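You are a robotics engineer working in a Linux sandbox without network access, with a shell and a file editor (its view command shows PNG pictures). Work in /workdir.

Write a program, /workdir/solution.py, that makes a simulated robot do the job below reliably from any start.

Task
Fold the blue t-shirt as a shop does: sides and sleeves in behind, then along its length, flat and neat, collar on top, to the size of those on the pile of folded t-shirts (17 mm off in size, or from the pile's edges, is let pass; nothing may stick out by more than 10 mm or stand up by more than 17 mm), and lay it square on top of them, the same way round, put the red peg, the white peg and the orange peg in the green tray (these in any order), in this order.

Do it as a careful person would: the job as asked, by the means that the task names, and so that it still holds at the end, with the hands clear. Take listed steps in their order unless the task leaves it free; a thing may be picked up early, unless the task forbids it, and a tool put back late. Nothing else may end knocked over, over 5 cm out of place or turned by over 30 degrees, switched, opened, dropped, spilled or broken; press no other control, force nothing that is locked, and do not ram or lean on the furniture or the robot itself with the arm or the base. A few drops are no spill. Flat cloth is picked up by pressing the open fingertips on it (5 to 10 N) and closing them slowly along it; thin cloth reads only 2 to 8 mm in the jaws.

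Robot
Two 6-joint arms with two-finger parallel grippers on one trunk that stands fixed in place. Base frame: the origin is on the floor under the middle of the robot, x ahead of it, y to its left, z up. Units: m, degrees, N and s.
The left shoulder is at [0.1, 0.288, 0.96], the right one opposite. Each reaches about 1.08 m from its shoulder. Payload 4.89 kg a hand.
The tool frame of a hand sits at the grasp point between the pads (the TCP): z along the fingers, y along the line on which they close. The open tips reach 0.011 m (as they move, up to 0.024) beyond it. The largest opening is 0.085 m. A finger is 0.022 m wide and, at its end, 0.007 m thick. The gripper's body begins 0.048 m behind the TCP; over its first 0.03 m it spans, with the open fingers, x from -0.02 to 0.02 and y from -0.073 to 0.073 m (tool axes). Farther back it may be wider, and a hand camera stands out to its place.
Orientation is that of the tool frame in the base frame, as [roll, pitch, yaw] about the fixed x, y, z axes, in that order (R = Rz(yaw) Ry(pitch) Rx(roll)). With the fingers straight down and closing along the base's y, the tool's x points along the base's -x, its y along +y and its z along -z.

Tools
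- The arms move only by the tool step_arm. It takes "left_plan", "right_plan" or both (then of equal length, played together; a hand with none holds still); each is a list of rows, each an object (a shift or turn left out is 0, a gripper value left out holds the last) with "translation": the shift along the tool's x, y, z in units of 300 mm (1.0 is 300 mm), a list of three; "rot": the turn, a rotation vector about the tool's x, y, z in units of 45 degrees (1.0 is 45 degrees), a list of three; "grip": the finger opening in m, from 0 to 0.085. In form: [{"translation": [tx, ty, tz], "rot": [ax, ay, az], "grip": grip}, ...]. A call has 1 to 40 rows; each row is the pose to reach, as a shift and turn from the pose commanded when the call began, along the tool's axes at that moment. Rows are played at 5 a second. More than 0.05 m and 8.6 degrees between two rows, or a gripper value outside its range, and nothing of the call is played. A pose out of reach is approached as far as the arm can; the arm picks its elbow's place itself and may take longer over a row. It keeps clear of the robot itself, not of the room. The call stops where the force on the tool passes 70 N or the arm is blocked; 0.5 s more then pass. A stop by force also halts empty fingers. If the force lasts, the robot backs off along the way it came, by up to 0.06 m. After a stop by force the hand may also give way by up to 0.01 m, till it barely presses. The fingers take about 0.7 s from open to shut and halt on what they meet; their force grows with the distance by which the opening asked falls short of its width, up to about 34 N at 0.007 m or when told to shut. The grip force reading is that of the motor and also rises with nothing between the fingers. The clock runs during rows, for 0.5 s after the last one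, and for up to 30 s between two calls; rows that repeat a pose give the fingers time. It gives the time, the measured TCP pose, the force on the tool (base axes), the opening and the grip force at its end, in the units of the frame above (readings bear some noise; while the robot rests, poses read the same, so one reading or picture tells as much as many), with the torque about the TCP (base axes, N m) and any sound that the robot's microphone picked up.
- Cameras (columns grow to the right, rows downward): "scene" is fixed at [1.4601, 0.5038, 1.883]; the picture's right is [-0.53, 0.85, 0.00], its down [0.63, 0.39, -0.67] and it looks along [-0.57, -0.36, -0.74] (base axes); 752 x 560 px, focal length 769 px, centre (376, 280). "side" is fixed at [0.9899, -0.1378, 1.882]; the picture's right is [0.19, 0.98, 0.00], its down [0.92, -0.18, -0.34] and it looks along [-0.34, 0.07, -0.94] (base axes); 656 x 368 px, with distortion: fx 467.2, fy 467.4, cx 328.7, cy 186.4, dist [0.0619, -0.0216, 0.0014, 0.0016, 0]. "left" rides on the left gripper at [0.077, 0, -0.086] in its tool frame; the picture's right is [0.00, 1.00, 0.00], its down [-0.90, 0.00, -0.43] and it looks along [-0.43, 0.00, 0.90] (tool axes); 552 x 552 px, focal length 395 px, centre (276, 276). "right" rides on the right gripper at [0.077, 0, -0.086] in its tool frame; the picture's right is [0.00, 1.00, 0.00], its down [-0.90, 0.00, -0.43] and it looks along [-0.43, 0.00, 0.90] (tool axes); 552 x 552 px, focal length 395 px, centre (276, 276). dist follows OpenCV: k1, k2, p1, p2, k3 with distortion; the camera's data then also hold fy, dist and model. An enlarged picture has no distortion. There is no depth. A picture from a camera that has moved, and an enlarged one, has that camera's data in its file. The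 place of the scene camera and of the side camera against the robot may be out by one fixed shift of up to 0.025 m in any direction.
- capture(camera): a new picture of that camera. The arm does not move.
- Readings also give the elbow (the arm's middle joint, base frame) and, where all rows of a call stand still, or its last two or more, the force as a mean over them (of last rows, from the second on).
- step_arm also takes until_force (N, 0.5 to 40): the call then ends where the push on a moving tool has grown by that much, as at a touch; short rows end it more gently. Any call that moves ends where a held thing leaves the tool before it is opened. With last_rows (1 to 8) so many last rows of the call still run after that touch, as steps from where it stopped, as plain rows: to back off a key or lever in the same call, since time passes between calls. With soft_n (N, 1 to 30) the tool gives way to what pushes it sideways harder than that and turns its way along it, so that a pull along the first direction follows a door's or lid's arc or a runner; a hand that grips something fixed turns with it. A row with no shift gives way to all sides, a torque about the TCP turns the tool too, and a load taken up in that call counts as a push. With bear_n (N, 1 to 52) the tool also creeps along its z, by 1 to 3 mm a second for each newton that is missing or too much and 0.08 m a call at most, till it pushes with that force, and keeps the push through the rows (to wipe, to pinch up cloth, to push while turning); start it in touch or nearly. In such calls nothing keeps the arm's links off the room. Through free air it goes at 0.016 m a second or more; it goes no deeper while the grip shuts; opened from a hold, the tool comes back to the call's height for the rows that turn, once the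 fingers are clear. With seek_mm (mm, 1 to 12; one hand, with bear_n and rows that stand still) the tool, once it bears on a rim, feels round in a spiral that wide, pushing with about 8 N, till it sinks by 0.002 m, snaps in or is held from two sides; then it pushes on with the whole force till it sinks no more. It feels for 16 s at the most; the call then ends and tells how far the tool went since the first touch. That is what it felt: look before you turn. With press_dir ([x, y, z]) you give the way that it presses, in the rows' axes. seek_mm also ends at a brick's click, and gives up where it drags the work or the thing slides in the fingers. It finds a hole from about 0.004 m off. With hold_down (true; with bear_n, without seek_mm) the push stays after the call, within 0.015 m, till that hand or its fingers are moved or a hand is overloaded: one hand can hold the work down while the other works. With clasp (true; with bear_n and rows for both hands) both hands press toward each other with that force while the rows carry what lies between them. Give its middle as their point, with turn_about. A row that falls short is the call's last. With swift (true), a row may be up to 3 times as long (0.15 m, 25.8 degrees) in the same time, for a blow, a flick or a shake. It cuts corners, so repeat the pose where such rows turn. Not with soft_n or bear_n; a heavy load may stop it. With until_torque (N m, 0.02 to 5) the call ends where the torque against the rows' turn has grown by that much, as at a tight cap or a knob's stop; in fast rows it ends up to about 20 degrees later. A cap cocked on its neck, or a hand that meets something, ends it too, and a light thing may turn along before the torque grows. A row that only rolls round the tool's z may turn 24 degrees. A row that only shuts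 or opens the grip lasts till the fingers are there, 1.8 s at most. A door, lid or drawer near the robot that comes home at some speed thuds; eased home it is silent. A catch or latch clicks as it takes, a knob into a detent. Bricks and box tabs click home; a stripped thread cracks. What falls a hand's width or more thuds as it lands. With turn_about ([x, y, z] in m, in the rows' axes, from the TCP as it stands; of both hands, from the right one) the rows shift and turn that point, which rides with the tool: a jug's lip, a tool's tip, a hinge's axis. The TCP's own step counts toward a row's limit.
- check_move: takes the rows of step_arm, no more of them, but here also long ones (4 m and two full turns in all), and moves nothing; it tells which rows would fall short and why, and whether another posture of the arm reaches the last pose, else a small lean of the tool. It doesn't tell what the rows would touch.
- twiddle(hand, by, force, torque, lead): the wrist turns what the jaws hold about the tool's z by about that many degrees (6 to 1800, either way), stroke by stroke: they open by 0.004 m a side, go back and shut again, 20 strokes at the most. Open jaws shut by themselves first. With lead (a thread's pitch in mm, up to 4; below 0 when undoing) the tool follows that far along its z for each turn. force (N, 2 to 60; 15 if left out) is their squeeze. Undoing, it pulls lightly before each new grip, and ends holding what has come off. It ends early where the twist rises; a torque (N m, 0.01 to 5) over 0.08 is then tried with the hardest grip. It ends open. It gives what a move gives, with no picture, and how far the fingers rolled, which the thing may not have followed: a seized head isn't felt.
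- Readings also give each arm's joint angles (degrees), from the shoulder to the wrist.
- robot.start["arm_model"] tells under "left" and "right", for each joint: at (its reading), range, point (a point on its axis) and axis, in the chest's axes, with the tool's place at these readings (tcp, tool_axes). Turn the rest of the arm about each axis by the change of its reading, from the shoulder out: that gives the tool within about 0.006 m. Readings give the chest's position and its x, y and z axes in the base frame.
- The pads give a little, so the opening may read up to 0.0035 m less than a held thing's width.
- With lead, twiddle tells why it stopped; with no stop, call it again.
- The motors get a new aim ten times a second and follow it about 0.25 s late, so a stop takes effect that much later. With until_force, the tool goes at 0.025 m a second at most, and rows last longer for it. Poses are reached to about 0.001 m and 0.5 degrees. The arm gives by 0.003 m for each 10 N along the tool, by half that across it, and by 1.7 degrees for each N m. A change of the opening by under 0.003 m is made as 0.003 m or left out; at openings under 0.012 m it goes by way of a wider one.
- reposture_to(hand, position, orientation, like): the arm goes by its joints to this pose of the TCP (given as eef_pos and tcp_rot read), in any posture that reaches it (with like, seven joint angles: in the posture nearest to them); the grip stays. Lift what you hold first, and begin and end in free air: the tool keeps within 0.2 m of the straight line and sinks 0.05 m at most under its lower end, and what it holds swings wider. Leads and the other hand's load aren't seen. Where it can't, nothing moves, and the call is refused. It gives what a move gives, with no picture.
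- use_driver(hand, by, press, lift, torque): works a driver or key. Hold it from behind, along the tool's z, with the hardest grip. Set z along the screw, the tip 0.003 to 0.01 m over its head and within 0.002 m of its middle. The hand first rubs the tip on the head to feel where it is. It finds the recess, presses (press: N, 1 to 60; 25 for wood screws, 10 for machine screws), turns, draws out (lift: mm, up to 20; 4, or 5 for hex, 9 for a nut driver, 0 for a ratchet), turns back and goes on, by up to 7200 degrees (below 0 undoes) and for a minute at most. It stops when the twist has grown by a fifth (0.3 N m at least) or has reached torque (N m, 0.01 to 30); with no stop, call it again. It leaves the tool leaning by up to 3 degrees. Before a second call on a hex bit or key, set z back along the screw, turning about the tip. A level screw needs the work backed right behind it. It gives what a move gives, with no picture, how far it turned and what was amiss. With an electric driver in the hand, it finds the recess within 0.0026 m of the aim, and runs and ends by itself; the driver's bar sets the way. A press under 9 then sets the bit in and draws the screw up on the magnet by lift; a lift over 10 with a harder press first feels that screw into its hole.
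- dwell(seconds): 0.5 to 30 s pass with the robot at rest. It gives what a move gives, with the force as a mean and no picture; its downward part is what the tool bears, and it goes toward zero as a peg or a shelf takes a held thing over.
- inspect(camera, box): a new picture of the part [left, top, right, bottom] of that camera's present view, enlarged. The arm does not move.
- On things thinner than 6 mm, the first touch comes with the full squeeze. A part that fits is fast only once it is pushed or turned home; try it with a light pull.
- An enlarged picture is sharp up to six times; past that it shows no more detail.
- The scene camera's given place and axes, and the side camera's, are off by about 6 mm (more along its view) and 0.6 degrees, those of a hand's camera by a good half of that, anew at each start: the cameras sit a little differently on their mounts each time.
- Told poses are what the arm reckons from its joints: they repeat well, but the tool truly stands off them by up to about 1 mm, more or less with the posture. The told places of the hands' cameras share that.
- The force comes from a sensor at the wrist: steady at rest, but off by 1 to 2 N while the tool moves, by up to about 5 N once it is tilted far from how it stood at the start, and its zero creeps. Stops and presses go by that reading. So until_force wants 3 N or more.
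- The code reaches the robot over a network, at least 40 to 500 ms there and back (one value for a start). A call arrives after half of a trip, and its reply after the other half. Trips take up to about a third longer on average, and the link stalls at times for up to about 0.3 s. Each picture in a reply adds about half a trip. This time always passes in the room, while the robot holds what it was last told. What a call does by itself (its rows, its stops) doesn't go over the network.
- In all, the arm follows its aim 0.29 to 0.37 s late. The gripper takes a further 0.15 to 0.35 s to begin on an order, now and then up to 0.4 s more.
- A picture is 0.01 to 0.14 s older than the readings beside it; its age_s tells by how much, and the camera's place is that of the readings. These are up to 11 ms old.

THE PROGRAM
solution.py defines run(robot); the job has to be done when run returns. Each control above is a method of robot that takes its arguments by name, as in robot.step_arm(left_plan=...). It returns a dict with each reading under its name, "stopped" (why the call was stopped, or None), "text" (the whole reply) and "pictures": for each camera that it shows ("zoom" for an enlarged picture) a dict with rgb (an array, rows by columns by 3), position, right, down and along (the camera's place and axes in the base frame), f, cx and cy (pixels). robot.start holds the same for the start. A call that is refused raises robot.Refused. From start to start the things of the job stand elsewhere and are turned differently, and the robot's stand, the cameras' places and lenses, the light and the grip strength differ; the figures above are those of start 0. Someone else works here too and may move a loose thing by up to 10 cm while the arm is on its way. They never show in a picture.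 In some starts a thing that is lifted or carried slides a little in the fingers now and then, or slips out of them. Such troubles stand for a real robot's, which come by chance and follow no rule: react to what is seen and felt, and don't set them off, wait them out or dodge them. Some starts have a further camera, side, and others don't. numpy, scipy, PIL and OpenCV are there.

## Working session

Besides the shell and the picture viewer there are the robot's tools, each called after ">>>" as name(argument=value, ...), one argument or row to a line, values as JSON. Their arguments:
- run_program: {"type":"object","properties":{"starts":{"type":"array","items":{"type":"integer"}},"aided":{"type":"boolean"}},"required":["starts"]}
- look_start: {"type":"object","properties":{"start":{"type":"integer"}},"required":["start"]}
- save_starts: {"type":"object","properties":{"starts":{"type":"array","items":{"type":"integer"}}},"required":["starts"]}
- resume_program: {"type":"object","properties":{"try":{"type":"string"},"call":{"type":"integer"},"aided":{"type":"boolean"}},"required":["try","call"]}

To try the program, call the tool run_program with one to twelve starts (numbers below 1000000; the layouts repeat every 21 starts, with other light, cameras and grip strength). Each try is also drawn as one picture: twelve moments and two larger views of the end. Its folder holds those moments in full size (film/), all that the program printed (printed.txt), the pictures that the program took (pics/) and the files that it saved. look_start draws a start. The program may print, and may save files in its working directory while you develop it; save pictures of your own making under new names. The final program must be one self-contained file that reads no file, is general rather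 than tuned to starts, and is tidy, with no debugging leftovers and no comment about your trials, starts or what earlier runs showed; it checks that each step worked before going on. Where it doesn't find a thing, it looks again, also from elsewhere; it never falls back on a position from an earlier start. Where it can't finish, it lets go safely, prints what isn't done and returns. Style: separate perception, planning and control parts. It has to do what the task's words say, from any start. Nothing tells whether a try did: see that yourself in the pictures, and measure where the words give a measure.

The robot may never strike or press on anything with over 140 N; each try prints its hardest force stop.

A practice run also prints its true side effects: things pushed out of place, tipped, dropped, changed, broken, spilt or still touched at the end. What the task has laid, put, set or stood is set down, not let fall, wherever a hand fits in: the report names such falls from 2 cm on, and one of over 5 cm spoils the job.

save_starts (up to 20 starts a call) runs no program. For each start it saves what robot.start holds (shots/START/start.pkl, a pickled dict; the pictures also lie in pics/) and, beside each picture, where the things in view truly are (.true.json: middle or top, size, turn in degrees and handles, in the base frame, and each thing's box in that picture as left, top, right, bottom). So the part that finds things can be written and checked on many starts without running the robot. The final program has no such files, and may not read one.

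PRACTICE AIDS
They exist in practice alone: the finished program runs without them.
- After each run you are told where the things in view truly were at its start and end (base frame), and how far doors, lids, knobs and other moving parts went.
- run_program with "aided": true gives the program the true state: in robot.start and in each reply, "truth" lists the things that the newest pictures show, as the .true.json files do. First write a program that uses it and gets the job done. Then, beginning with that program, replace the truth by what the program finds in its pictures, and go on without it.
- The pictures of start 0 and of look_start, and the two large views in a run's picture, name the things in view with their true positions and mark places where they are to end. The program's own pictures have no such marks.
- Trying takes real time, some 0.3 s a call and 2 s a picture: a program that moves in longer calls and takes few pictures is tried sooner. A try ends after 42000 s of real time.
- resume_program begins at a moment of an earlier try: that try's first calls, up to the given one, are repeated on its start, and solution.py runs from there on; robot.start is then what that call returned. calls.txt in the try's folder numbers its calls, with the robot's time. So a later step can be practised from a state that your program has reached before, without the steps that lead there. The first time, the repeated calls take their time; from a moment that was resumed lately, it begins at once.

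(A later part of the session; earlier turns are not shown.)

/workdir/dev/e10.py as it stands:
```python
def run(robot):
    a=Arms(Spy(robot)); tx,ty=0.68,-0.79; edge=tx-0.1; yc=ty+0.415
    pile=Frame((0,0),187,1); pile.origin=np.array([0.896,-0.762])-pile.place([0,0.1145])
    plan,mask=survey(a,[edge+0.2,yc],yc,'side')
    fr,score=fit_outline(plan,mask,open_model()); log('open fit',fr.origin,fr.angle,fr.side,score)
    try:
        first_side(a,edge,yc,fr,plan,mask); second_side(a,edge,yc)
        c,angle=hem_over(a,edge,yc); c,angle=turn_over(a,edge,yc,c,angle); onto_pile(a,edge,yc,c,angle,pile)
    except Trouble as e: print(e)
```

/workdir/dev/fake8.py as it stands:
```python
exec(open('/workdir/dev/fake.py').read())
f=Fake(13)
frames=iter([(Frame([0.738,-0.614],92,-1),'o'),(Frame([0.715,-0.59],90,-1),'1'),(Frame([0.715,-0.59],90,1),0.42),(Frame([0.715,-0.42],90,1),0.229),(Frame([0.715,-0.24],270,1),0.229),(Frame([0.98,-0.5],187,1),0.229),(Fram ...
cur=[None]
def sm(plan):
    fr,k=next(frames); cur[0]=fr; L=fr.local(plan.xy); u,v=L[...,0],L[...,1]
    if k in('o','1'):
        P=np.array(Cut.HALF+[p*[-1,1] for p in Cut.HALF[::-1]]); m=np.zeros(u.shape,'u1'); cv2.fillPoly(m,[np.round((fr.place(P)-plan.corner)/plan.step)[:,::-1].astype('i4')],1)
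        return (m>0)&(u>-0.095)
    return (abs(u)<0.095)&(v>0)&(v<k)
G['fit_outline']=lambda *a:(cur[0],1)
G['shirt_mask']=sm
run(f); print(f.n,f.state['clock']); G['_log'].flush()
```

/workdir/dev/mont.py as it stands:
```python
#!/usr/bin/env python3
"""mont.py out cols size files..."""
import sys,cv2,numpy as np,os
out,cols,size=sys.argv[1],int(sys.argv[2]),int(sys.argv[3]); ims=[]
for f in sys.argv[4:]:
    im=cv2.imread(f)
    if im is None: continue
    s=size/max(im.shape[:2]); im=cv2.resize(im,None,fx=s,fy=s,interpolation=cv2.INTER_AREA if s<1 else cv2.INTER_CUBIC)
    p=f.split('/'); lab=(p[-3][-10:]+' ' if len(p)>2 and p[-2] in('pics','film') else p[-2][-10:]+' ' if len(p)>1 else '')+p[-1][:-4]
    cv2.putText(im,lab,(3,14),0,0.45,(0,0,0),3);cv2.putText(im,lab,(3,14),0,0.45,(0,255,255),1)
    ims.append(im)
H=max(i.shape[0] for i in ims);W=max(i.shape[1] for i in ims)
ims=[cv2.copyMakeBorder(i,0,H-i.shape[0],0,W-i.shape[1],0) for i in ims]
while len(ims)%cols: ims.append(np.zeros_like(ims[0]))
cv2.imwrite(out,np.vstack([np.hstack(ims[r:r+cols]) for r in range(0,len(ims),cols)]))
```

```bash
cd /workdir/dev; cat a_geo.py b_see.py c_arm.py z_dev.py lib10.py e10.py > ../solution.py; python3 fake8.py | tail -5; cat lib7.py e7.py
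```

```text
54 96.79999999999995

TABLE=0.74
INWARD={'left':90,'right':-90}
def is_red(rgb):
    r,g,b=channels(rgb); return (r>1.7*g+5)&(r>1.5*b+5)&(g<1.5*b+10)
def pile_model():
    h=[Cut.NECK,Cut.COLLAR,np.array([0.0945,0.022]),np.array([0.0945,0.229]),np.array([0,0.229])]
    return np.vstack([outline(h),outline(h,-1)])
def pinch_pose(hand,xy,close,yaw_near,z=TABLE,opening=0.04):
    for off in sorted(range(-45,46,5),key=abs):
        yaw=yaw_near+wrap(close+off-90-yaw_near,180)
        sign=np.sign(unit(yaw)@unit(outward(hand,xy)))
        for tilt in range(0,(26 if sign>0 else 36)+1,2):
            q=tips_at(xy,z,yaw,sign*tilt*unit(yaw),opening)
            if reachable(hand,q,0.006) and reachable(hand,shifted(q,z=0.04),0.002):
                if off: log('  pinch off',hand,off)
                return q
    raise Trouble(f'out of reach {hand} {xy}')
def pinch(a,qs,press=0.001,opening=0.04):
    a.move({h:[np.r_[q[:2],max(q[2]+0.1,(q[2]+a.q[h][2])/2),q[3:]],shifted(q,z=0.035)] for h,q in qs.items()},grip={h:opening for h in qs})
    a.play({h:[shifted(q,z=z) for z in (0.012,0.004,-press)] for h,q in qs.items()})
    a.grip({h:0 for h in qs})
def rest_pose(h,yc): return pose([0.5,yc+SIDE[h]*0.36],1.02,INWARD[h]*0.5)
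def farthest_y(h,x,reach=1.0): return SHOULDER[h][1]-SIDE[h]*np.sqrt(reach**2-(x-0.06)**2)
def lay_line(a,h,L,start,end,via=()):
    start,end=np.array(start),np.array(end); d=(end-start)/norm(end-start); yaw=outward(h,(start+end)/2); D=norm(end-start)
    a.move({h:list(via)+[pose(start,TABLE+L+0.05,yaw)]},gentle=True,rest=2)
    lean=15*unit(yaw)
    a.move({h:[pose(start,TABLE+L,yaw),pose(start+0.18*d,TABLE+L-0.17,yaw,lean),pose(end-0.05*d,TABLE+0.07,yaw,lean),pose(end,TABLE+0.045,yaw,lean)]},gentle=True)
    let_go(a,[h])
def pair(x,yc,z,half,lean=(0,0),skew=0.0):
    return {h:pose([x+SIDE[h]*skew,yc+SIDE[h]*half],z,INWARD[h],lean) for h in HANDS}
def through(*ps): return {h:[p[h] for p in ps] for h in HANDS}
def span(a): return norm(a.q['left'][:3]-a.q['right'][:3])
def stretch(a,most):
    a.move({h:shifted(a.q[h],[0,SIDE[h]*most/2]) for h in HANDS},(0.005,2),until_force=3); log('span',span(a)); return span(a)
def far_x(yc,half,reach=1.04): return min(0.06+np.sqrt(reach**2-(yc+SIDE[h]*half-SHOULDER[h][1])**2) for h in HANDS)
def max_x(h,y,reach=1.04): return 0.06+np.sqrt(reach**2-(y-SHOULDER[h][1])**2)
def line(x,yc,z,half,lean):
    xs={h:min(x,max_x(h,yc+SIDE[h]*half)) for h in HANDS}; dy=np.sqrt(half**2-((xs['left']-xs['right'])/2)**2)
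    return {h:pose([xs[h],yc+SIDE[h]*dy],z,INWARD[h],lean) for h in HANDS}
def lay_near(a,yc,half,drop,end):
    a.move(through(line(end+drop+0.01,yc,TABLE+drop+0.04,half,(30,0))),gentle=True,rest=2)
    a.move(through(*[line(end+z,yc,TABLE+z,half,(30,0)) for z in np.linspace(drop+0.01,0.06,6)],line(end,yc,TABLE+0.035,half,(35,0))),(0.06,15),gentle=True)
def let_go(a,hands=HANDS,back=0.03):
    a.grip({h:0.025 for h in hands})
    a.move({h:shifted(a.q[h],-back*axes(a.q[h])[:2,2]/0.6,back) for h in hands},STEADY)
def survey(a,xy,yc,tag,z=TABLE+0.005):
    h='left' if xy[1]>0 else 'right'; g=OTHER[h]
    a.move({h:[shifted(a.q[h],z=0.15),look_pose(h,[xy[0],xy[1]+SIDE[h]*0.04,TABLE],0.52,INWARD[h])],g:[shifted(a.q[g],z=0.15),rest_pose(g,yc)]},grip={h:OPEN,g:OPEN})
    a.robot.tag=tag; plan=Plan(a.look(h),xy,z); return plan,shirt_mask(plan)
def ends(points):
    return dict(zip(HANDS,sorted(points,key=lambda p:-p[1])))
def fold_points(plan,mask,fr,u):
    top=np.interp(abs(u),[Cut.COLLAR[0],Cut.SHOULDER[0]],[0,Cut.SHOULDER[1]])
    return ends([fr.place([u,top+0.018]),fr.place([u,Cut.HEM[1]-0.016])])
def side_lay(a,edge,ty,qs):
    pinch(a,qs); yc=ty+0.425
    a.move({h:[shifted(a.q[h],[0,-SIDE[h]*0.01],0.15),pair(edge+0.2,yc,1.2,0.165,(30,0))[h]] for h in HANDS},gentle=True)
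    W=stretch(a,0.1); snap(a,'sidehang')
    lay_near(a,yc,W/2-0.002,0.39,edge+0.03); let_go(a)
def flatten(a,edge,ty):
    c=np.array(a.robot.truth['blue t-shirt']['centre']); yc=ty+0.40; x=edge+0.13
    h='left'; head=outward(h,c)
    a.move({h:pose(c[:2]-0.03*unit(head),0.9,head,22*unit(head)),'right':rest_pose('right',yc-0.1)},grip={h:0.04})
    a.move({h:pose(c[:2]-0.01*unit(head),0.815,head,22*unit(head))},STEADY); a.grip({h:0})
    lay_line(a,h,0.40,[x,max(ty+0.22,farthest_y(h,x,1.02))],[x,ty+0.6],[pose(c[:2]-0.04*unit(head),1.1,head,30*unit(head)),pose(c[:2]-[0.1,0.05],1.25,head)])
    plan,mask=survey(a,[x,yc],yc,'line1'); tip,inward=far_tip(plan,mask,np.array([0,-1])); log('tip',tip,inward)
    h='left' if yc>0 else 'right'; s=SIDE[h]
    pinch(a,{h:pinch_pose(h,tip+0.016*unit(inward),inward+90,INWARD[h])})
    lay_line(a,h,0.50,[x,yc+s*0.21],[x,yc-s*0.23],[shifted(a.q[h],[0,0.1],0.25)])
    plan,mask=survey(a,[x,yc],yc,'line2'); qs={}
    for h in HANDS:
        tip,inward=far_tip(plan,mask,np.array([0,SIDE[h]])); log('tip',tip,inward)
        qs[h]=pinch_pose(h,tip+0.016*unit(inward),inward+90,INWARD[h])
    pinch(a,qs)
    a.move({h:[shifted(a.q[h],[0,-SIDE[h]*0.02],0.15),pair(edge+0.2,yc,1.14,0.2,(30,0))[h]] for h in HANDS},gentle=True)
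    W=stretch(a,0.16); snap(a,'d2hang')
    lay_near(a,yc,W/2-0.003,0.31,edge+0.06); let_go(a)
    plan,mask=survey(a,[edge+0.18,yc],yc,'d2')
    fr,score=fit_outline(plan,mask,diagonal_model()); log('d2 fit',fr.origin,fr.angle,fr.side,score)
    if score<0.75: raise Trouble('no d2')
    hem,inward=far_tip(plan,mask,np.array([0,np.sign(fr.down[1])]))
    sh=fr.place(Cut.SHOULDER+[-0.004,0.014]); hem=hem+0.014*unit(inward)
    hs='left' if sh[1]>hem[1] else 'right'; hh=OTHER[hs]
    side_lay(a,edge,ty,{hs:pinch_pose(hs,sh,fr.angle+90,INWARD[hs]),hh:pinch_pose(hh,hem,inward+90,INWARD[hh])})
def face_up(plan,mask):
    return (ndimage.binary_opening(ndimage.binary_erosion(mask,iterations=5)&~is_blue(plan.rgb)&(plan.rgb.max(-1)>np.median(plan.rgb.max(-1)[mask])*0.7))).sum()*plan.step**2
def far_fold(a,edge,ty):
    yc=ty+0.425
    for k in range(2):
        plan,mask=survey(a,[edge+0.2,yc],yc,'side')
        fr,score=fit_outline(plan,mask,open_model()); area=face_up(plan,mask); log('open fit',fr.origin,fr.angle,fr.side,score,'print',area)
        if score<0.5: raise Trouble('not open')
        if area>0.0005 or k: break
        s=np.sign(fr.across[0]); pts=ends([fr.place((Cut.SHOULDER+[-0.004,0.014])*[s,1]),fr.place((Cut.HEM-[0.018,0.014])*[s,1])])
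        side_lay(a,edge,ty,{h:pinch_pose(h,pts[h],fr.angle+90,INWARD[h]) for h in HANDS})
    u=0.0945*np.sign(fr.across[0]); pts=fold_points(plan,mask,fr,u); half=norm(pts['left']-pts['right'])/2
    pinch(a,{h:pinch_pose(h,pts[h],fr.angle+90,INWARD[h]) for h in HANDS})
    a.move({h:[shifted(a.q[h],[-0.12,0],0.2),pair(edge+0.0,yc,TABLE+0.41,half-0.005)[h]] for h in HANDS},gentle=True)
    W=stretch(a,0.05); half=W/2-0.002; snap(a,'farhang')
    end=edge+0.31
    a.move(through(pair(edge-0.04,yc,TABLE+0.35,half),pair(end-0.08,yc,TABLE+0.08,half),pair(end-0.02,yc,TABLE+0.038,half),pair(end,yc,TABLE+0.034,half)),(0.06,15),gentle=True)
    a.grip({h:0.03 for h in HANDS})
    a.move({h:[shifted(a.q[h],[0.03,0],0.002),shifted(a.q[h],[0.04,0],0.04)] for h in HANDS},SLOW)
def near_fold(a,edge,ty):
    yc=ty+0.425
    plan,mask=survey(a,[edge+0.15,yc],yc,'far')
    model=np.vstack([outline(Cut.HALF),outline(Cut.HALF[:2]+[np.array([0.09,0.02])],-1),outline([np.array([0.09,Cut.HEM[1]]),Cut.HEM_MIDDLE],-1)])
    fr,score=fit_outline(plan,mask,model); log('far fit',fr.origin,fr.angle,fr.side,score)
    L=fr.local(plan.xy[mask]); us=[-np.percentile(L[abs(L[:,1]-v)<0.02,0],0.5) for v in (0.06,0.2,0.38)]; log('far fold at',us)
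    if score<0.5: raise Trouble('not open')
    pts=fold_points(plan,mask,fr,0.0945); inw=-fr.across
    pinch(a,{h:pinch_pose(h,pts[h],fr.angle+90,INWARD[h]) for h in HANDS})
    def at(d,z,lean): return {h:pose(pts[h]+d*inw,TABLE+z,a.q[h][3],lean*inw) for h in HANDS}
    a.move(through(at(0.02,0.05,0),at(0.165,0.165,10),at(0.175,0.185,10)),STEADY,gentle=True,rest=2); snap(a,'nearhang')
    a.move(through(at(0.15,0.16,15),at(0.03,0.05,35),at(0.0,0.028,40),at(-0.005,0.026,40)),STEADY,gentle=True)
    let_go(a)
def find_pile(a,edge,ty):
    c=np.array([edge+0.35,ty+0.11])
    a.move({'right':[shifted(a.q['right'],z=0.1),look_pose('right',[*c,0.782],0.36,0)]},grip={'right':OPEN})
    a.robot.tag='pile'; plan=Plan(a.look('right'),c,0.782,0.22)
    fr,score=fit_outline(plan,ndimage.binary_fill_holes(largest(is_red(plan.rgb))),pile_model(),(1,),range(140,221,3))
    log('pile',fr.place([0,0.1145]),fr.angle,score,[v for k,v in a.robot.truth.items() if 'folded' in k]); return fr
def transfer(a,edge,ty,pile):
    yc=ty+0.425; h='right'
    plan,mask=survey(a,[edge+0.2,yc],yc,'strip',TABLE+0.012)
    hh=[Cut.NECK,Cut.COLLAR,np.array([0.0945,0.022]),np.array([0.0945,Cut.HEM[1]]),Cut.HEM_MIDDLE]
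    fr,score=fit_outline(plan,mask,np.vstack([outline(hh),outline(hh,-1)]),(1,)); log('strip fit',fr.origin,fr.angle,score)
    p=fr.place([0,0.229]); turn=wrap(pile.angle-fr.angle)
    yaw_end=wrap(pile.angle-180)+(-90 if turn<0 else 90); yaw=yaw_end-turn
    a.move({'left':rest_pose('left',yc+0.1)})
    q=pinch_pose(h,p,fr.angle,yaw); pinch(a,{h:q}); yaw_end=q[3]+turn
    out=-pile.down; top=0.782
    a.move({h:pose(p,TABLE+0.31,q[3])},STEADY,gentle=True); snap(a,'packhang')
    def at(v,z,lean): return pose(pile.place([0,v]),top+z,yaw_end,lean*out)
    a.move({h:[at(0.15,0.27,30),at(0.0,0.26,60)]},gentle=True,rest=3); snap(a,'packhang2')
    a.move({h:[at(0.0,0.225,60),at(0.19,0.05,40),at(0.222,0.024,40)]},STEADY,gentle=True)
    let_go(a,[h]); find_pile(a,edge,ty)

TABLE=0.74
INWARD={'left':90,'right':-90}
def is_red(rgb):
    r,g,b=channels(rgb); return (r>1.7*g+5)&(r>1.5*b+5)&(g<1.5*b+10)
def pile_model():
    h=[Cut.NECK,Cut.COLLAR,np.array([0.0945,0.022]),np.array([0.0945,0.229]),np.array([0,0.229])]
    return np.vstack([outline(h),outline(h,-1)])
def pinch_pose(hand,xy,close,yaw_near,z=TABLE,opening=0.04):
    for off in sorted(range(-45,46,5),key=abs):
        yaw=yaw_near+wrap(close+off-90-yaw_near,180)
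        sign=np.sign(unit(yaw)@unit(outward(hand,xy)))
        for tilt in range(0,(26 if sign>0 else 36)+1,2):
            q=tips_at(xy,z,yaw,sign*tilt*unit(yaw),opening)
            if reachable(hand,q,0.006) and reachable(hand,shifted(q,z=0.04),0.002):
                if off: log('  pinch off',hand,off)
                return q
    raise Trouble(f'out of reach {hand} {xy}')
def pinch(a,qs,press=0.001,opening=0.04):
    a.move({h:[np.r_[q[:2],max(q[2]+0.1,(q[2]+a.q[h][2])/2),q[3:]],shifted(q,z=0.035)] for h,q in qs.items()},grip={h:opening for h in qs})
    a.play({h:[shifted(q,z=z) for z in (0.012,0.004,-press)] for h,q in qs.items()})
    a.grip({h:0 for h in qs})
def rest_pose(h,yc): return pose([0.5,yc+SIDE[h]*0.36],1.02,INWARD[h]*0.5)
def farthest_y(h,x,reach=1.0): return SHOULDER[h][1]-SIDE[h]*np.sqrt(reach**2-(x-0.06)**2)
def lay_line(a,h,L,start,end,via=()):
    start,end=np.array(start),np.array(end); d=(end-start)/norm(end-start); yaw=outward(h,(start+end)/2); D=norm(end-start)
    a.move({h:list(via)+[pose(start,TABLE+L+0.05,yaw)]},gentle=True,rest=2)
    lean=15*unit(yaw)
    a.move({h:[pose(start,TABLE+L,yaw),pose(start+0.18*d,TABLE+L-0.17,yaw,lean),pose(end-0.05*d,TABLE+0.07,yaw,lean),pose(end,TABLE+0.045,yaw,lean)]},gentle=True)
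    let_go(a,[h])
def pair(x,yc,z,half,lean=(0,0),skew=0.0):
    return {h:pose([x+SIDE[h]*skew,yc+SIDE[h]*half],z,INWARD[h],lean) for h in HANDS}
def through(*ps): return {h:[p[h] for p in ps] for h in HANDS}
def span(a): return norm(a.q['left'][:3]-a.q['right'][:3])
def stretch(a,most):
    a.move({h:shifted(a.q[h],[0,SIDE[h]*most/2]) for h in HANDS},(0.005,2),until_force=3); log('span',span(a)); return span(a)
def far_x(yc,half,reach=1.04): return min(0.06+np.sqrt(reach**2-(yc+SIDE[h]*half-SHOULDER[h][1])**2) for h in HANDS)
def max_x(h,y,reach=1.04): return 0.06+np.sqrt(reach**2-(y-SHOULDER[h][1])**2)
def line(x,yc,z,half,lean):
    xs={h:min(x,max_x(h,yc+SIDE[h]*half)) for h in HANDS}; dy=np.sqrt(half**2-((xs['left']-xs['right'])/2)**2)
    return {h:pose([xs[h],yc+SIDE[h]*dy],z,INWARD[h],lean) for h in HANDS}
def lay_near(a,yc,half,drop,end):
    a.move(through(line(end+drop+0.01,yc,TABLE+drop+0.04,half,(30,0))),gentle=True,rest=2)
    a.move(through(*[line(end+z,yc,TABLE+z,half,(30,0)) for z in np.linspace(drop+0.01,0.06,6)],line(end,yc,TABLE+0.035,half,(35,0))),(0.06,15),gentle=True)
def let_go(a,hands=HANDS,back=0.03):
    a.grip({h:0.025 for h in hands})
    a.move({h:shifted(a.q[h],-back*axes(a.q[h])[:2,2]/0.6,back) for h in hands},STEADY)
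def survey(a,xy,yc,tag,z=TABLE+0.005):
    h='left' if xy[1]>0 else 'right'; g=OTHER[h]
    a.move({h:[shifted(a.q[h],z=0.15),look_pose(h,[xy[0],xy[1]+SIDE[h]*0.04,TABLE],0.52,INWARD[h])],g:[shifted(a.q[g],z=0.15),rest_pose(g,yc)]},grip={h:OPEN,g:OPEN})
    a.robot.tag=tag; plan=Plan(a.look(h),xy,z); return plan,shirt_mask(plan)
def ends(points):
    return dict(zip(HANDS,sorted(points,key=lambda p:-p[1])))
def fold_points(plan,mask,fr,u):
    top=np.interp(abs(u),[Cut.COLLAR[0],Cut.SHOULDER[0]],[0,Cut.SHOULDER[1]])
    return ends([fr.place([u,top+0.018]),fr.place([u,Cut.HEM[1]-0.016])])
def side_lay(a,edge,ty,qs):
    pinch(a,qs); yc=ty+0.425
    a.move({h:[shifted(a.q[h],[0,-SIDE[h]*0.01],0.15),pair(edge+0.2,yc,1.2,0.165,(30,0))[h]] for h in HANDS},gentle=True)
    W=stretch(a,0.1); snap(a,'sidehang')
    lay_near(a,yc,W/2-0.002,0.39,edge+0.03); let_go(a)
def flatten(a,edge,ty):
    c=np.array(a.robot.truth['blue t-shirt']['centre']); yc=ty+0.40; x=edge+0.13
    h='left'; head=outward(h,c)
    a.move({h:pose(c[:2]-0.03*unit(head),0.9,head,22*unit(head)),'right':rest_pose('right',yc-0.1)},grip={h:0.04})
    a.move({h:pose(c[:2]-0.01*unit(head),0.815,head,22*unit(head))},STEADY); a.grip({h:0})
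    lay_line(a,h,0.40,[x,max(ty+0.22,farthest_y(h,x,1.02))],[x,ty+0.6],[pose(c[:2]-0.04*unit(head),1.1,head,30*unit(head)),pose(c[:2]-[0.1,0.05],1.25,head)])
    plan,mask=survey(a,[x,yc],yc,'line1'); tip,inward=far_tip(plan,mask,np.array([0,-1])); log('tip',tip,inward)
    h='left' if yc>0 else 'right'; s=SIDE[h]
    pinch(a,{h:pinch_pose(h,tip+0.016*unit(inward),inward+90,INWARD[h])})
    lay_line(a,h,0.50,[x,yc+s*0.21],[x,yc-s*0.23],[shifted(a.q[h],[0,0.1],0.25)])
    plan,mask=survey(a,[x,yc],yc,'line2'); qs={}
    for h in HANDS:
        tip,inward=far_tip(plan,mask,np.array([0,SIDE[h]])); log('tip',tip,inward)
        qs[h]=pinch_pose(h,tip+0.016*unit(inward),inward+90,INWARD[h])
    pinch(a,qs)
    a.move({h:[shifted(a.q[h],[0,-SIDE[h]*0.02],0.15),pair(edge+0.2,yc,1.14,0.2,(30,0))[h]] for h in HANDS},gentle=True)
    W=stretch(a,0.16); snap(a,'d2hang')
    lay_near(a,yc,W/2-0.003,0.31,edge+0.06); let_go(a)
    plan,mask=survey(a,[edge+0.18,yc],yc,'d2')
    fr,score=fit_outline(plan,mask,diagonal_model()); log('d2 fit',fr.origin,fr.angle,fr.side,score)
    if score<0.75: raise Trouble('no d2')
    hem,inward=far_tip(plan,mask,np.array([0,np.sign(fr.down[1])]))
    sh=fr.place(Cut.SHOULDER+[-0.004,0.014]); hem=hem+0.014*unit(inward)
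    hs='left' if sh[1]>hem[1] else 'right'; hh=OTHER[hs]
    side_lay(a,edge,ty,{hs:pinch_pose(hs,sh,fr.angle+90,INWARD[hs]),hh:pinch_pose(hh,hem,inward+90,INWARD[hh])})
def face_up(plan,mask):
    return (ndimage.binary_opening(ndimage.binary_erosion(mask,iterations=5)&~is_blue(plan.rgb)&(plan.rgb.max(-1)>np.median(plan.rgb.max(-1)[mask])*0.7))).sum()*plan.step**2
def far_fold(a,edge,ty):
    yc=ty+0.425
    for k in range(2):
        plan,mask=survey(a,[edge+0.2,yc],yc,'side')
        fr,score=fit_outline(plan,mask,open_model()); area=face_up(plan,mask); log('open fit',fr.origin,fr.angle,fr.side,score,'print',area)
        if score<0.5: raise Trouble('not open')
        if area>0.0005 or k: break
        s=np.sign(fr.across[0]); pts=ends([fr.place((Cut.SHOULDER+[-0.004,0.014])*[s,1]),fr.place((Cut.HEM-[0.018,0.014])*[s,1])])
        side_lay(a,edge,ty,{h:pinch_pose(h,pts[h],fr.angle+90,INWARD[h]) for h in HANDS})
    u=0.0945*np.sign(fr.across[0]); pts=fold_points(plan,mask,fr,u); half=norm(pts['left']-pts['right'])/2
    pinch(a,{h:pinch_pose(h,pts[h],fr.angle+90,INWARD[h]) for h in HANDS})
    a.move({h:[shifted(a.q[h],[-0.12,0],0.2),pair(edge+0.0,yc,TABLE+0.41,half-0.005)[h]] for h in HANDS},gentle=True)
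    W=stretch(a,0.05); half=W/2-0.002; snap(a,'farhang')
    end=edge+0.31
    a.move(through(pair(edge-0.04,yc,TABLE+0.35,half),pair(end-0.08,yc,TABLE+0.08,half),pair(end-0.02,yc,TABLE+0.038,half),pair(end,yc,TABLE+0.034,half)),(0.06,15),gentle=True)
    a.grip({h:0.03 for h in HANDS})
    a.move({h:[shifted(a.q[h],[0.03,0],0.002),shifted(a.q[h],[0.04,0],0.04)] for h in HANDS},SLOW)
def near_fold(a,edge,ty):
    yc=ty+0.425
    plan,mask=survey(a,[edge+0.15,yc],yc,'far')
    model=np.vstack([outline(Cut.HALF),outline(Cut.HALF[:2]+[np.array([0.09,0.02])],-1),outline([np.array([0.09,Cut.HEM[1]]),Cut.HEM_MIDDLE],-1)])
    fr,score=fit_outline(plan,mask,model); log('far fit',fr.origin,fr.angle,fr.side,score)
    L=fr.local(plan.xy[mask]); us=[-np.percentile(L[abs(L[:,1]-v)<0.02,0],0.5) for v in (0.06,0.2,0.38)]; log('far fold at',us)
    if score<0.5: raise Trouble('not open')
    pts=fold_points(plan,mask,fr,0.0945); inw=-fr.across
    pinch(a,{h:pinch_pose(h,pts[h],fr.angle+90,INWARD[h]) for h in HANDS})
    def at(d,z,lean): return {h:pose(pts[h]+d*inw,TABLE+z,a.q[h][3],lean*inw) for h in HANDS}
    a.move(through(at(0.02,0.05,0),at(0.165,0.165,10),at(0.175,0.185,10)),STEADY,gentle=True,rest=2); snap(a,'nearhang')
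    a.move(through(at(0.15,0.16,15),at(0.03,0.05,35),at(0.0,0.028,40),at(-0.005,0.026,40)),STEADY,gentle=True)
    let_go(a)
def find_pile(a,edge,ty):
    c=np.array([edge+0.35,ty+0.11])
    a.move({'right':[shifted(a.q['right'],z=0.1),look_pose('right',[*c,0.782],0.36,0)]},grip={'right':OPEN})
    a.robot.tag='pile'; plan=Plan(a.look('right'),c,0.782,0.22)
    fr,score=fit_outline(plan,ndimage.binary_fill_holes(largest(is_red(plan.rgb))),pile_model(),(1,),range(140,221,3))
    log('pile',fr.place([0,0.1145]),fr.angle,score,[v for k,v in a.robot.truth.items() if 'folded' in k]); return fr
def transfer(a,edge,ty,pile):
    yc=ty+0.425; h='right'
    plan,mask=survey(a,[edge+0.2,yc],yc,'strip',TABLE+0.012)
    hh=[Cut.NECK,Cut.COLLAR,np.array([0.0945,0.022]),np.array([0.0945,Cut.HEM[1]]),Cut.HEM_MIDDLE]
    fr,score=fit_outline(plan,mask,np.vstack([outline(hh),outline(hh,-1)]),(1,)); log('strip fit',fr.origin,fr.angle,score)
    p=fr.place([0,0.229]); turn=wrap(pile.angle-fr.angle)
    yaw_end=wrap(pile.angle-180)+(-90 if turn<0 else 90); yaw=yaw_end-turn
    a.move({'left':rest_pose('left',yc+0.1)})
    q=pinch_pose(h,p,fr.angle,yaw); pinch(a,{h:q}); yaw_end=q[3]+turn
    out=-pile.down; top=0.782
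    a.move({h:pose(p,TABLE+0.31,q[3])},STEADY,gentle=True); snap(a,'packhang')
    def at(v,z,lean): return pose(pile.place([0,v]),top+z,yaw_end,lean*out)
    a.move({h:[at(0.15,0.27,30),at(0.0,0.26,60)]},gentle=True,rest=3); snap(a,'packhang2')
    a.move({h:[at(0.0,0.225,60),at(0.19,0.05,40),at(0.222,0.024,40)]},STEADY,gentle=True)
    let_go(a,[h]); find_pile(a,edge,ty)
def run(robot):
    a=Arms(Spy(robot)); tx,ty=a.robot.truth['peg dish']['top'][:2]; edge=tx-0.1
    try:
        pile=find_pile(a,edge,ty)
        flatten(a,edge,ty); far_fold(a,edge,ty); near_fold(a,edge,ty); transfer(a,edge,ty,pile)
    except Trouble as e: print('trouble',e)
```

>>> resume_program(
  try="010_start13",
  call=55,
  aided=true,
)

```text
start 13: the program ran to its end; ended at 197 s after 35 calls; force stops 0; side effects: none; picture: runs/013_start13/film.png
truly, at the start (base frame, m): blue t-shirt middle [0.901, 0.025, 0.775], its own corners (two of the hem, then the upper outer ends) [[0.947, 0.001, 0.747], [0.882, 0.011, 0.747], [0.814, 0.011, 0.747], [0.969, 0.057, 0.747]], the middle of its top edge [0.847, 0.044, 0.768], 20% lying open; red peg middle [0.694, 0.081, 0.748], turned 74.0 degrees; peg dish top [0.68, -0.79, 0.744], turned -90.0 degrees; white peg middle [0.667, -0.006, 0.748], turned -12.0 degrees; orange peg middle [0.679, -0.102, 0.748], turned 159.0 degrees; wicker basket middle [0.902, 0.019, 0.775], turned -4.0 degrees; green tray middle [0.68, -0.79, 0.757], turned -90.0 degrees
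truly, at the end (base frame, m): blue t-shirt middle [0.703, -0.363, 0.754], its own corners (two of the hem, then the upper outer ends) [[0.644, -0.407, 0.762], [0.77, -0.399, 0.767], [0.677, -0.393, 0.751], [0.75, -0.409, 0.745]], the middle of its top edge [0.709, -0.515, 0.742], 32% lying open; red peg middle [0.694, 0.081, 0.748], turned 74.0 degrees; peg dish top [0.68, -0.79, 0.744], turned -90.0 degrees; white peg middle [0.667, -0.006, 0.748], turned -12.0 degrees; orange peg middle [0.678, -0.089, 0.748], turned 179.0 degrees
out of reach left [ 0.628 -0.445]
```

```bash
cd /workdir; cat runs/013_start13/log.txt | cut -c1-260; ls runs/013_start13
```

```text
#1 t126+2.2 3r R2 | l [ 0.5   -0.015  1.   ] [45  0  0] F[ 0.   0.3 -0.3] w0.0851 | r [ 0.78  -0.488  1.132] [-90   0  26] F[-1.8  1.1  0.1] w0.0851  
#2 PIC right side own [[0.86, -0.187, 0.742], [0.609, -0.226, 0.744], [0.72, -0.521, 0.755], [0.934, -0.487, 0.741]] neck [0.732, -0.599, 0.742] top 0.772
open fit [ 0.738 -0.613] 92.8311459422566 -1 0.7795698924731183
hem 0.424346686334505 side 0.16832948890136618
#3 t129+3.8 6r R5 | l [ 0.828 -0.199  0.825] [ 93   1 -26] F[0.1 0.7 0.8] w0.0401 | r [ 0.831 -0.567  0.824] [-87   0   0] F[0.9 0.6 0.2] w0.0401  
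#4 t133+3.8 4r R16 | l [ 0.828 -0.199  0.751] [ 93   1 -26] F[0.7 0.6 0.5] w0.0401 | r [ 0.831 -0.568  0.746] [-87   0   0] F[0.5 0.1 1. ] w0.0401  
#5 t134+0.9 1r R24 | l [ 0.827 -0.199  0.749] [ 93   1 -26] F[0.6 0.4 3.8] w0.0401 | r [ 0.831 -0.568  0.745] [-87   0   0] F[-0.2 -0.5  9.5] w0.0401  
#6 t140+5.7 1r R80 | l [ 0.827 -0.199  0.75 ] [ 93   1 -26] F[-0.1  0.8  6. ] w0.0032 | r [ 0.832 -0.568  0.747] [-87   0   0] F[-0.6 -0.4 11.9] w0.004  
#7 t142+2.3 8r R106 | l [ 0.799 -0.199  1.13 ] [90 34 -7] F[ 0.1  0.5 -0.2] w0.0029 | r [ 0.799 -0.552  1.129] [-90  30   0] F[ 0.4  1.6 -0.3] w0.0036  
#8 t144+2.4 7r R133 | l [ 0.8  -0.17  1.13] [90 34 -7] F[ 0.8 -1.2  0.1] w0.0029 | r [ 0.799 -0.581  1.128] [-90  30   0] F[0.2 3.8 0.4] w0.0036 stopped in row 7 (right hand): the force on the tool changed by as much as was asked; the commanded pose now lies o
span 0.4106779044752103
#9 PIC scene hang1 own [[0.803, -0.164, 1.117], [0.804, -0.198, 0.923], [0.766, -0.489, 0.82], [0.839, -0.493, 1.015]] neck [0.81, -0.606, 1.041] top 1.141
#10 t147+2.1 6r R153 | l [ 0.938 -0.174  1.1  ] [ 90  48 -25] F[1.8 0.5 0.1] w0.0025 | r [ 0.975 -0.576  1.099] [-90  30   0] F[ 0.3  2.6 -0.4] w0.0036  
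#11 t150+3.8 15r R188 | l [ 0.625 -0.175  0.757] [90 38  0] F[ 1.   0.  -0.2] w0.0025 | r [ 0.624 -0.575  0.756] [-90  38   0] F[ 0.   2.1 -0.1] w0.0036  
#12 t152+1.3 3r R198 | l [ 0.625 -0.175  0.76 ] [90 38  0] F[ 0.4  0.6 -0.4] w0.0283 | r [ 0.624 -0.575  0.761] [-90  38   0] F[ 0.   1.9 -0.1] w0.0276  
#13 t153+0.9 1r R204 | l [ 0.601 -0.175  0.79 ] [90 38  0] F[ 1.3  0.2 -0.4] w0.0283 | r [ 0.6   -0.576  0.791] [-90  38   0] F[-0.9  1.9 -0.9] w0.0276  
#14 t155+2.6 5r R207 | l [ 0.499 -0.017  0.999] [45  0  0] F[-0.3  0.3 -0.4] w0.0851 | r [ 0.76  -0.489  1.132] [-90   0  25] F[-0.9  0.1  0.5] w0.0851  
#15 PIC right one own [[0.637, -0.178, 0.749], [0.824, -0.196, 0.744], [0.901, -0.487, 0.741], [0.745, -0.493, 0.752]] neck [0.708, -0.604, 0.744] top 0.77
one fit [ 0.691 -0.616] 87.33103849973303 -1 0.6526946107784432
near edge [np.float64(-0.08978738384535088), np.float64(-0.09788079309843883), np.float64(-0.10087569634228241), np.float64(-0.10619793433921401)] hem 0.43105608197293904
corner [0.153 0.431] cuff [0.214 0.153]
  pinch off left 10
#16 t159+3.6 6r R211 | l [ 0.851 -0.214  0.827] [ 97   5 -36] F[0.8 0.5 0.3] w0.0352 | r [ 0.9   -0.48   0.826] [-58   0   0] F[-0.2  0.5  0.3] w0.0352  
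#17 t164+4.7 4r R226 | l [ 0.851 -0.213  0.753] [ 97   5 -36] F[0.3 1.  1.1] w0.0352 | r [ 0.9   -0.48   0.748] [-58   0   0] F[0.3 0.5 0. ] w0.0352  
#18 t164+0.9 1r R234 | l [ 0.851 -0.213  0.751] [ 97   5 -36] F[1.4 0.  4.8] w0.0352 | r [ 0.9   -0.48   0.746] [-59   0   0] F[-0.2  1.1  6. ] w0.0355  
#19 t166+1.6 1r R252 | l [ 0.851 -0.213  0.752] [ 97   5 -36] F[0.  1.  5.3] w0.0032 | r [ 0.9   -0.481  0.747] [-59   0   0] F[-1.1  0.   7.4] w0.0032  
cuff d 0.10929674821437267
hem d 0.05913780477775479
#20 t171+5.0 17r R305 | l [ 0.744 -0.21   0.763] [98 40 -2] F[ 0.9  0.7 -0.3] w0.0032 | r [ 0.694 -0.47   0.763] [-127   40   -2] F[-0.2  1.5 -0.2] w0.0029  
#21 t172+1.3 3r R318 | l [ 0.744 -0.21   0.767] [98 40 -2] F[ 0.8  0.3 -0.1] w0.0279 | r [ 0.694 -0.47   0.767] [-127   40   -2] F[-0.6  2.1 -1.2] w0.0279  
#22 t174+1.7 1r R329 | l [ 0.719 -0.209  0.796] [98 40 -2] F[0.2 0.7 0. ] w0.0279 | r [ 0.668 -0.469  0.797] [-127   40   -2] F[ 0.1  2.3 -0.4] w0.0279  
#23 t176+1.9 5r R331 | l [ 0.5   -0.016  1.   ] [45  1  0] F[-0.1  0.4 -1. ] w0.0851 | r [ 0.721 -0.484  1.113] [-90   0  25] F[-0.9  1.5 -0.3] w0.0851  
#24 PIC right strip own [[0.64, -0.175, 0.747], [0.749, -0.189, 0.751], [0.682, -0.474, 0.755], [0.754, -0.491, 0.745]] neck [0.715, -0.599, 0.742] top 0.795
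strip fit [ 0.698 -0.595] 89.77278488976758 0.785
  length 0.4178010313300384 edges [[0.0858163137884829, 0.09251535213769244, 0.09213987971298349, 0.09244267006922902, 0.09155492109793868], [-0.08177602331519754, -0.08548499309728091, -0.09314007801654646, -0.09399118446139679, -0.08638308425438998]]
#25 t179+3.1 6r R334 | l [ 0.631 -0.19   0.826] [ 0 14  0] F[ 0.4  0.6 -0.2] w0.0401 | r [ 0.763 -0.194  0.827] [  0 -14   0] F[0.2 0.1 0. ] w0.0401  
#26 t183+3.8 4r R343 | l [ 0.631 -0.19   0.751] [ 0 14  0] F[0.2 0.5 0.1] w0.0401 | r [ 0.763 -0.194  0.752] [  0 -14   0] F[ 0.1 -0.5 -0.2] w0.0401  
#27 t184+0.9 1r R350 | l [ 0.632 -0.191  0.747] [ 0 14  0] F[0.5 0.5 2.9] w0.0401 | r [ 0.763 -0.194  0.749] [ -1 -14   0] F[-0.2  0.7  5.1] w0.0401  
#28 t186+1.9 1r R369 | l [ 0.632 -0.191  0.749] [ 0 14  0] F[0.7 0.1 5.7] w0.0044 | r [ 0.764 -0.194  0.75 ] [  0 -14   0] F[0.8 0.8 7.2] w0.0036  
#29 t189+3.1 8r R400 | l [ 0.635 -0.192  0.91 ] [ 0 14  0] F[ 0.2  0.2 -0.6] w0.0044 | r [ 0.765 -0.191  0.91 ] [  0 -14   0] F[ 0.7  0.  -0.4] w0.0036  
#30 PIC scene hemhang own [[0.644, -0.19, 0.913], [0.756, -0.191, 0.927], [0.678, -0.389, 0.754], [0.75, -0.408, 0.745]] neck [0.709, -0.515, 0.742] top 0.933
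#31 t192+3.0 10r R432 | l [ 0.634 -0.371  0.771] [ 0 25 -1] F[1.1 0.5 0. ] w0.0044 | r [ 0.764 -0.369  0.771] [ -1 -14  35] F[-2.   1.6  0.9] w0.0032  
#32 t193+1.3 3r R446 | l [ 0.634 -0.372  0.776] [ 0 25 -1] F[0.9 0.4 0. ] w0.0283 | r [ 0.764 -0.369  0.774] [ -1 -14  35] F[-1.9  1.1  0.3] w0.0279  
#33 t194+0.9 1r R453 | l [ 0.618 -0.371  0.804] [ 0 25 -1] F[ 0.4  0.8 -0.8] w0.0279 | r [ 0.773 -0.392  0.804] [ -1 -14  35] F[-2.   1.5  0.1] w0.0283  
#34 t197+2.8 6r R466 | l [ 0.501 -0.018  0.999] [45  0  0] F[0.  0.1 0. ] w0.0847 | r [ 0.699 -0.403  1.012] [-90   0  26] F[-2.1  1.   0.4] w0.0851  
#35 PIC right back own [[0.644, -0.407, 0.762], [0.77, -0.399, 0.767], [0.677, -0.393, 0.751], [0.75, -0.409, 0.745]] neck [0.709, -0.515, 0.742] top 0.791
back fit [ 0.699 -0.48 ] 91.111320469786 0.7132352941176471
  length 0.22777046549341937 edges [[0.09304780464814581, 0.09442756472407046, 0.09755752909100178, 0.0974470359698119, 0.09233639743243977], [-0.07880424796954147, -0.09749985742447351, -0.09667696626070277, -0.0954300812359519, -0.0937930853640467]]
calls.txt
film
film.png
log.txt
pics
printed.txt
solution.py
v002_side.json
v002_side.png
v009_hang1.json
v009_hang1.png
v015_one.json
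v015_one.png
v024_strip.json
v024_strip.png
v030_hemhang.json
v030_hemhang.png
v035_back.json
v035_back.png
```

View /workdir/runs/013_start13/film.png

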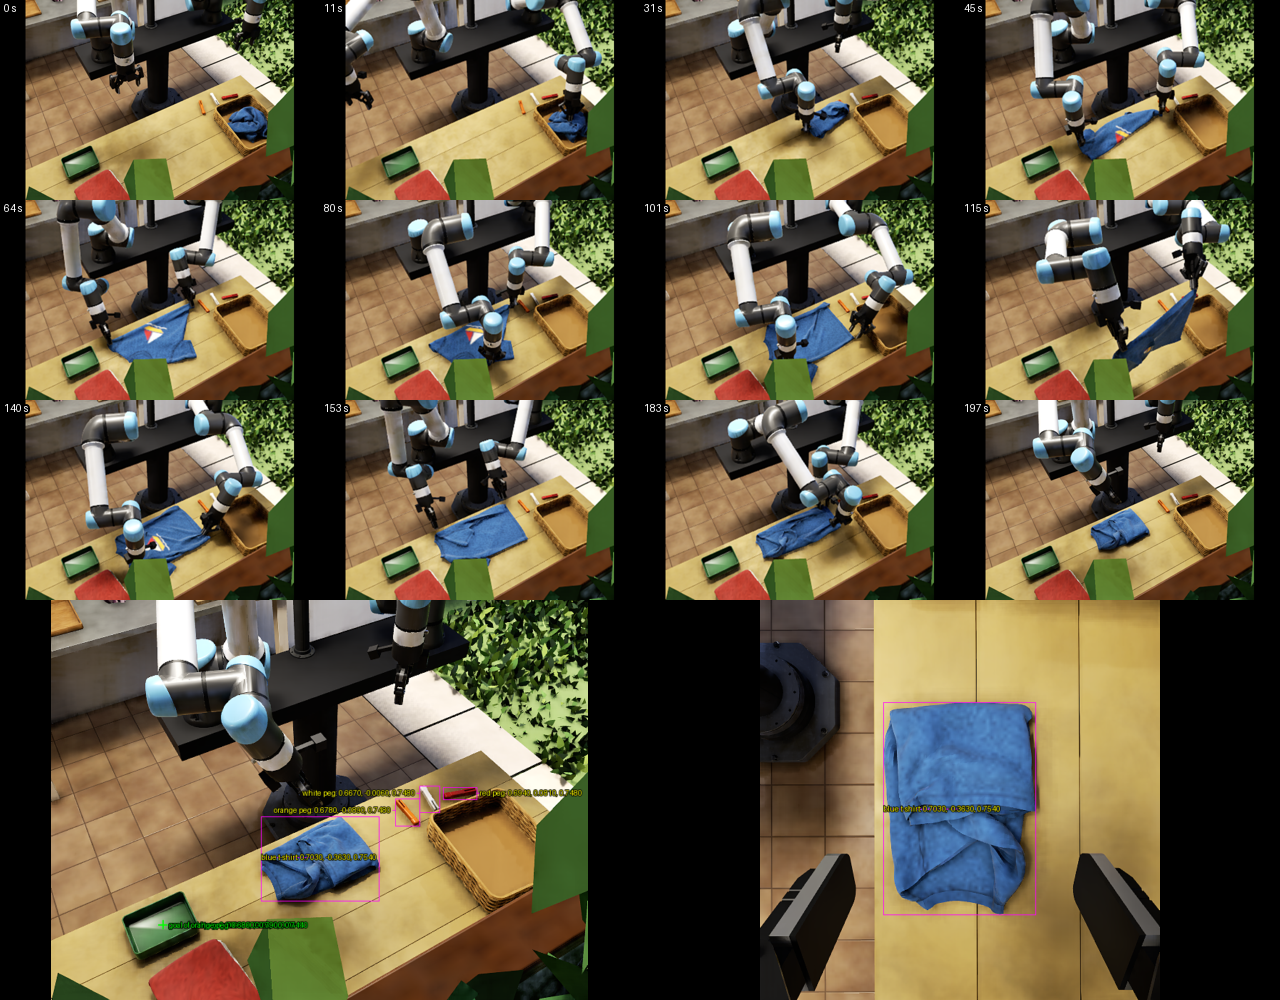

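```bash
cd /workdir; python3 dev/pl.py 2 1 0.28 runs/013_start13/v002_side.png runs/013_start13/v015_one.png runs/013_start13/v024_strip.png runs/013_start13/v035_back.png; cat dev/pl.py; python3 dev/mont.py tmp/b.png 2 700 runs/013_start13/v009_hang1.png runs/013_start13/v030_hemhang.png
```

```text
"""pl.py cols step half files...: top-down views"""
import sys; sys.path.insert(0,'/workdir/dev')
from t_fit import *
import os
cols,step,half=int(sys.argv[1]),float(sys.argv[2])/1000,float(sys.argv[3]); ims=[]
for f in sys.argv[4:]:
    if not os.path.exists(f): continue
    p=load(f); v=View(p); t=p.get('truth'); c=v.on_plane(v.centre,0.745)
    if t and norm(np.array(t['centre'][:2])-c)<0.2: c=t['centre']
    z=0.79 if 'pile' in f else 0.745
    plan=Plan(v,c,z,half,step); im=show(plan,label=f.split('/')[-2].replace('start','')+' '+f.split('/')[-1][:-4])
    if t:
        for k,q in enumerate(t['own_corners']+[t['neck']]):
            r,cc=im.shape[0]-(np.array(q[:2])-plan.corner)/step; cv2.putText(im,'0123n'[k],(int(cc)-4,int(r)+4),0,0.4,(0,255,255),1)
    ims.append(im)
tile('/workdir/tmp/a.png',ims,cols)
```

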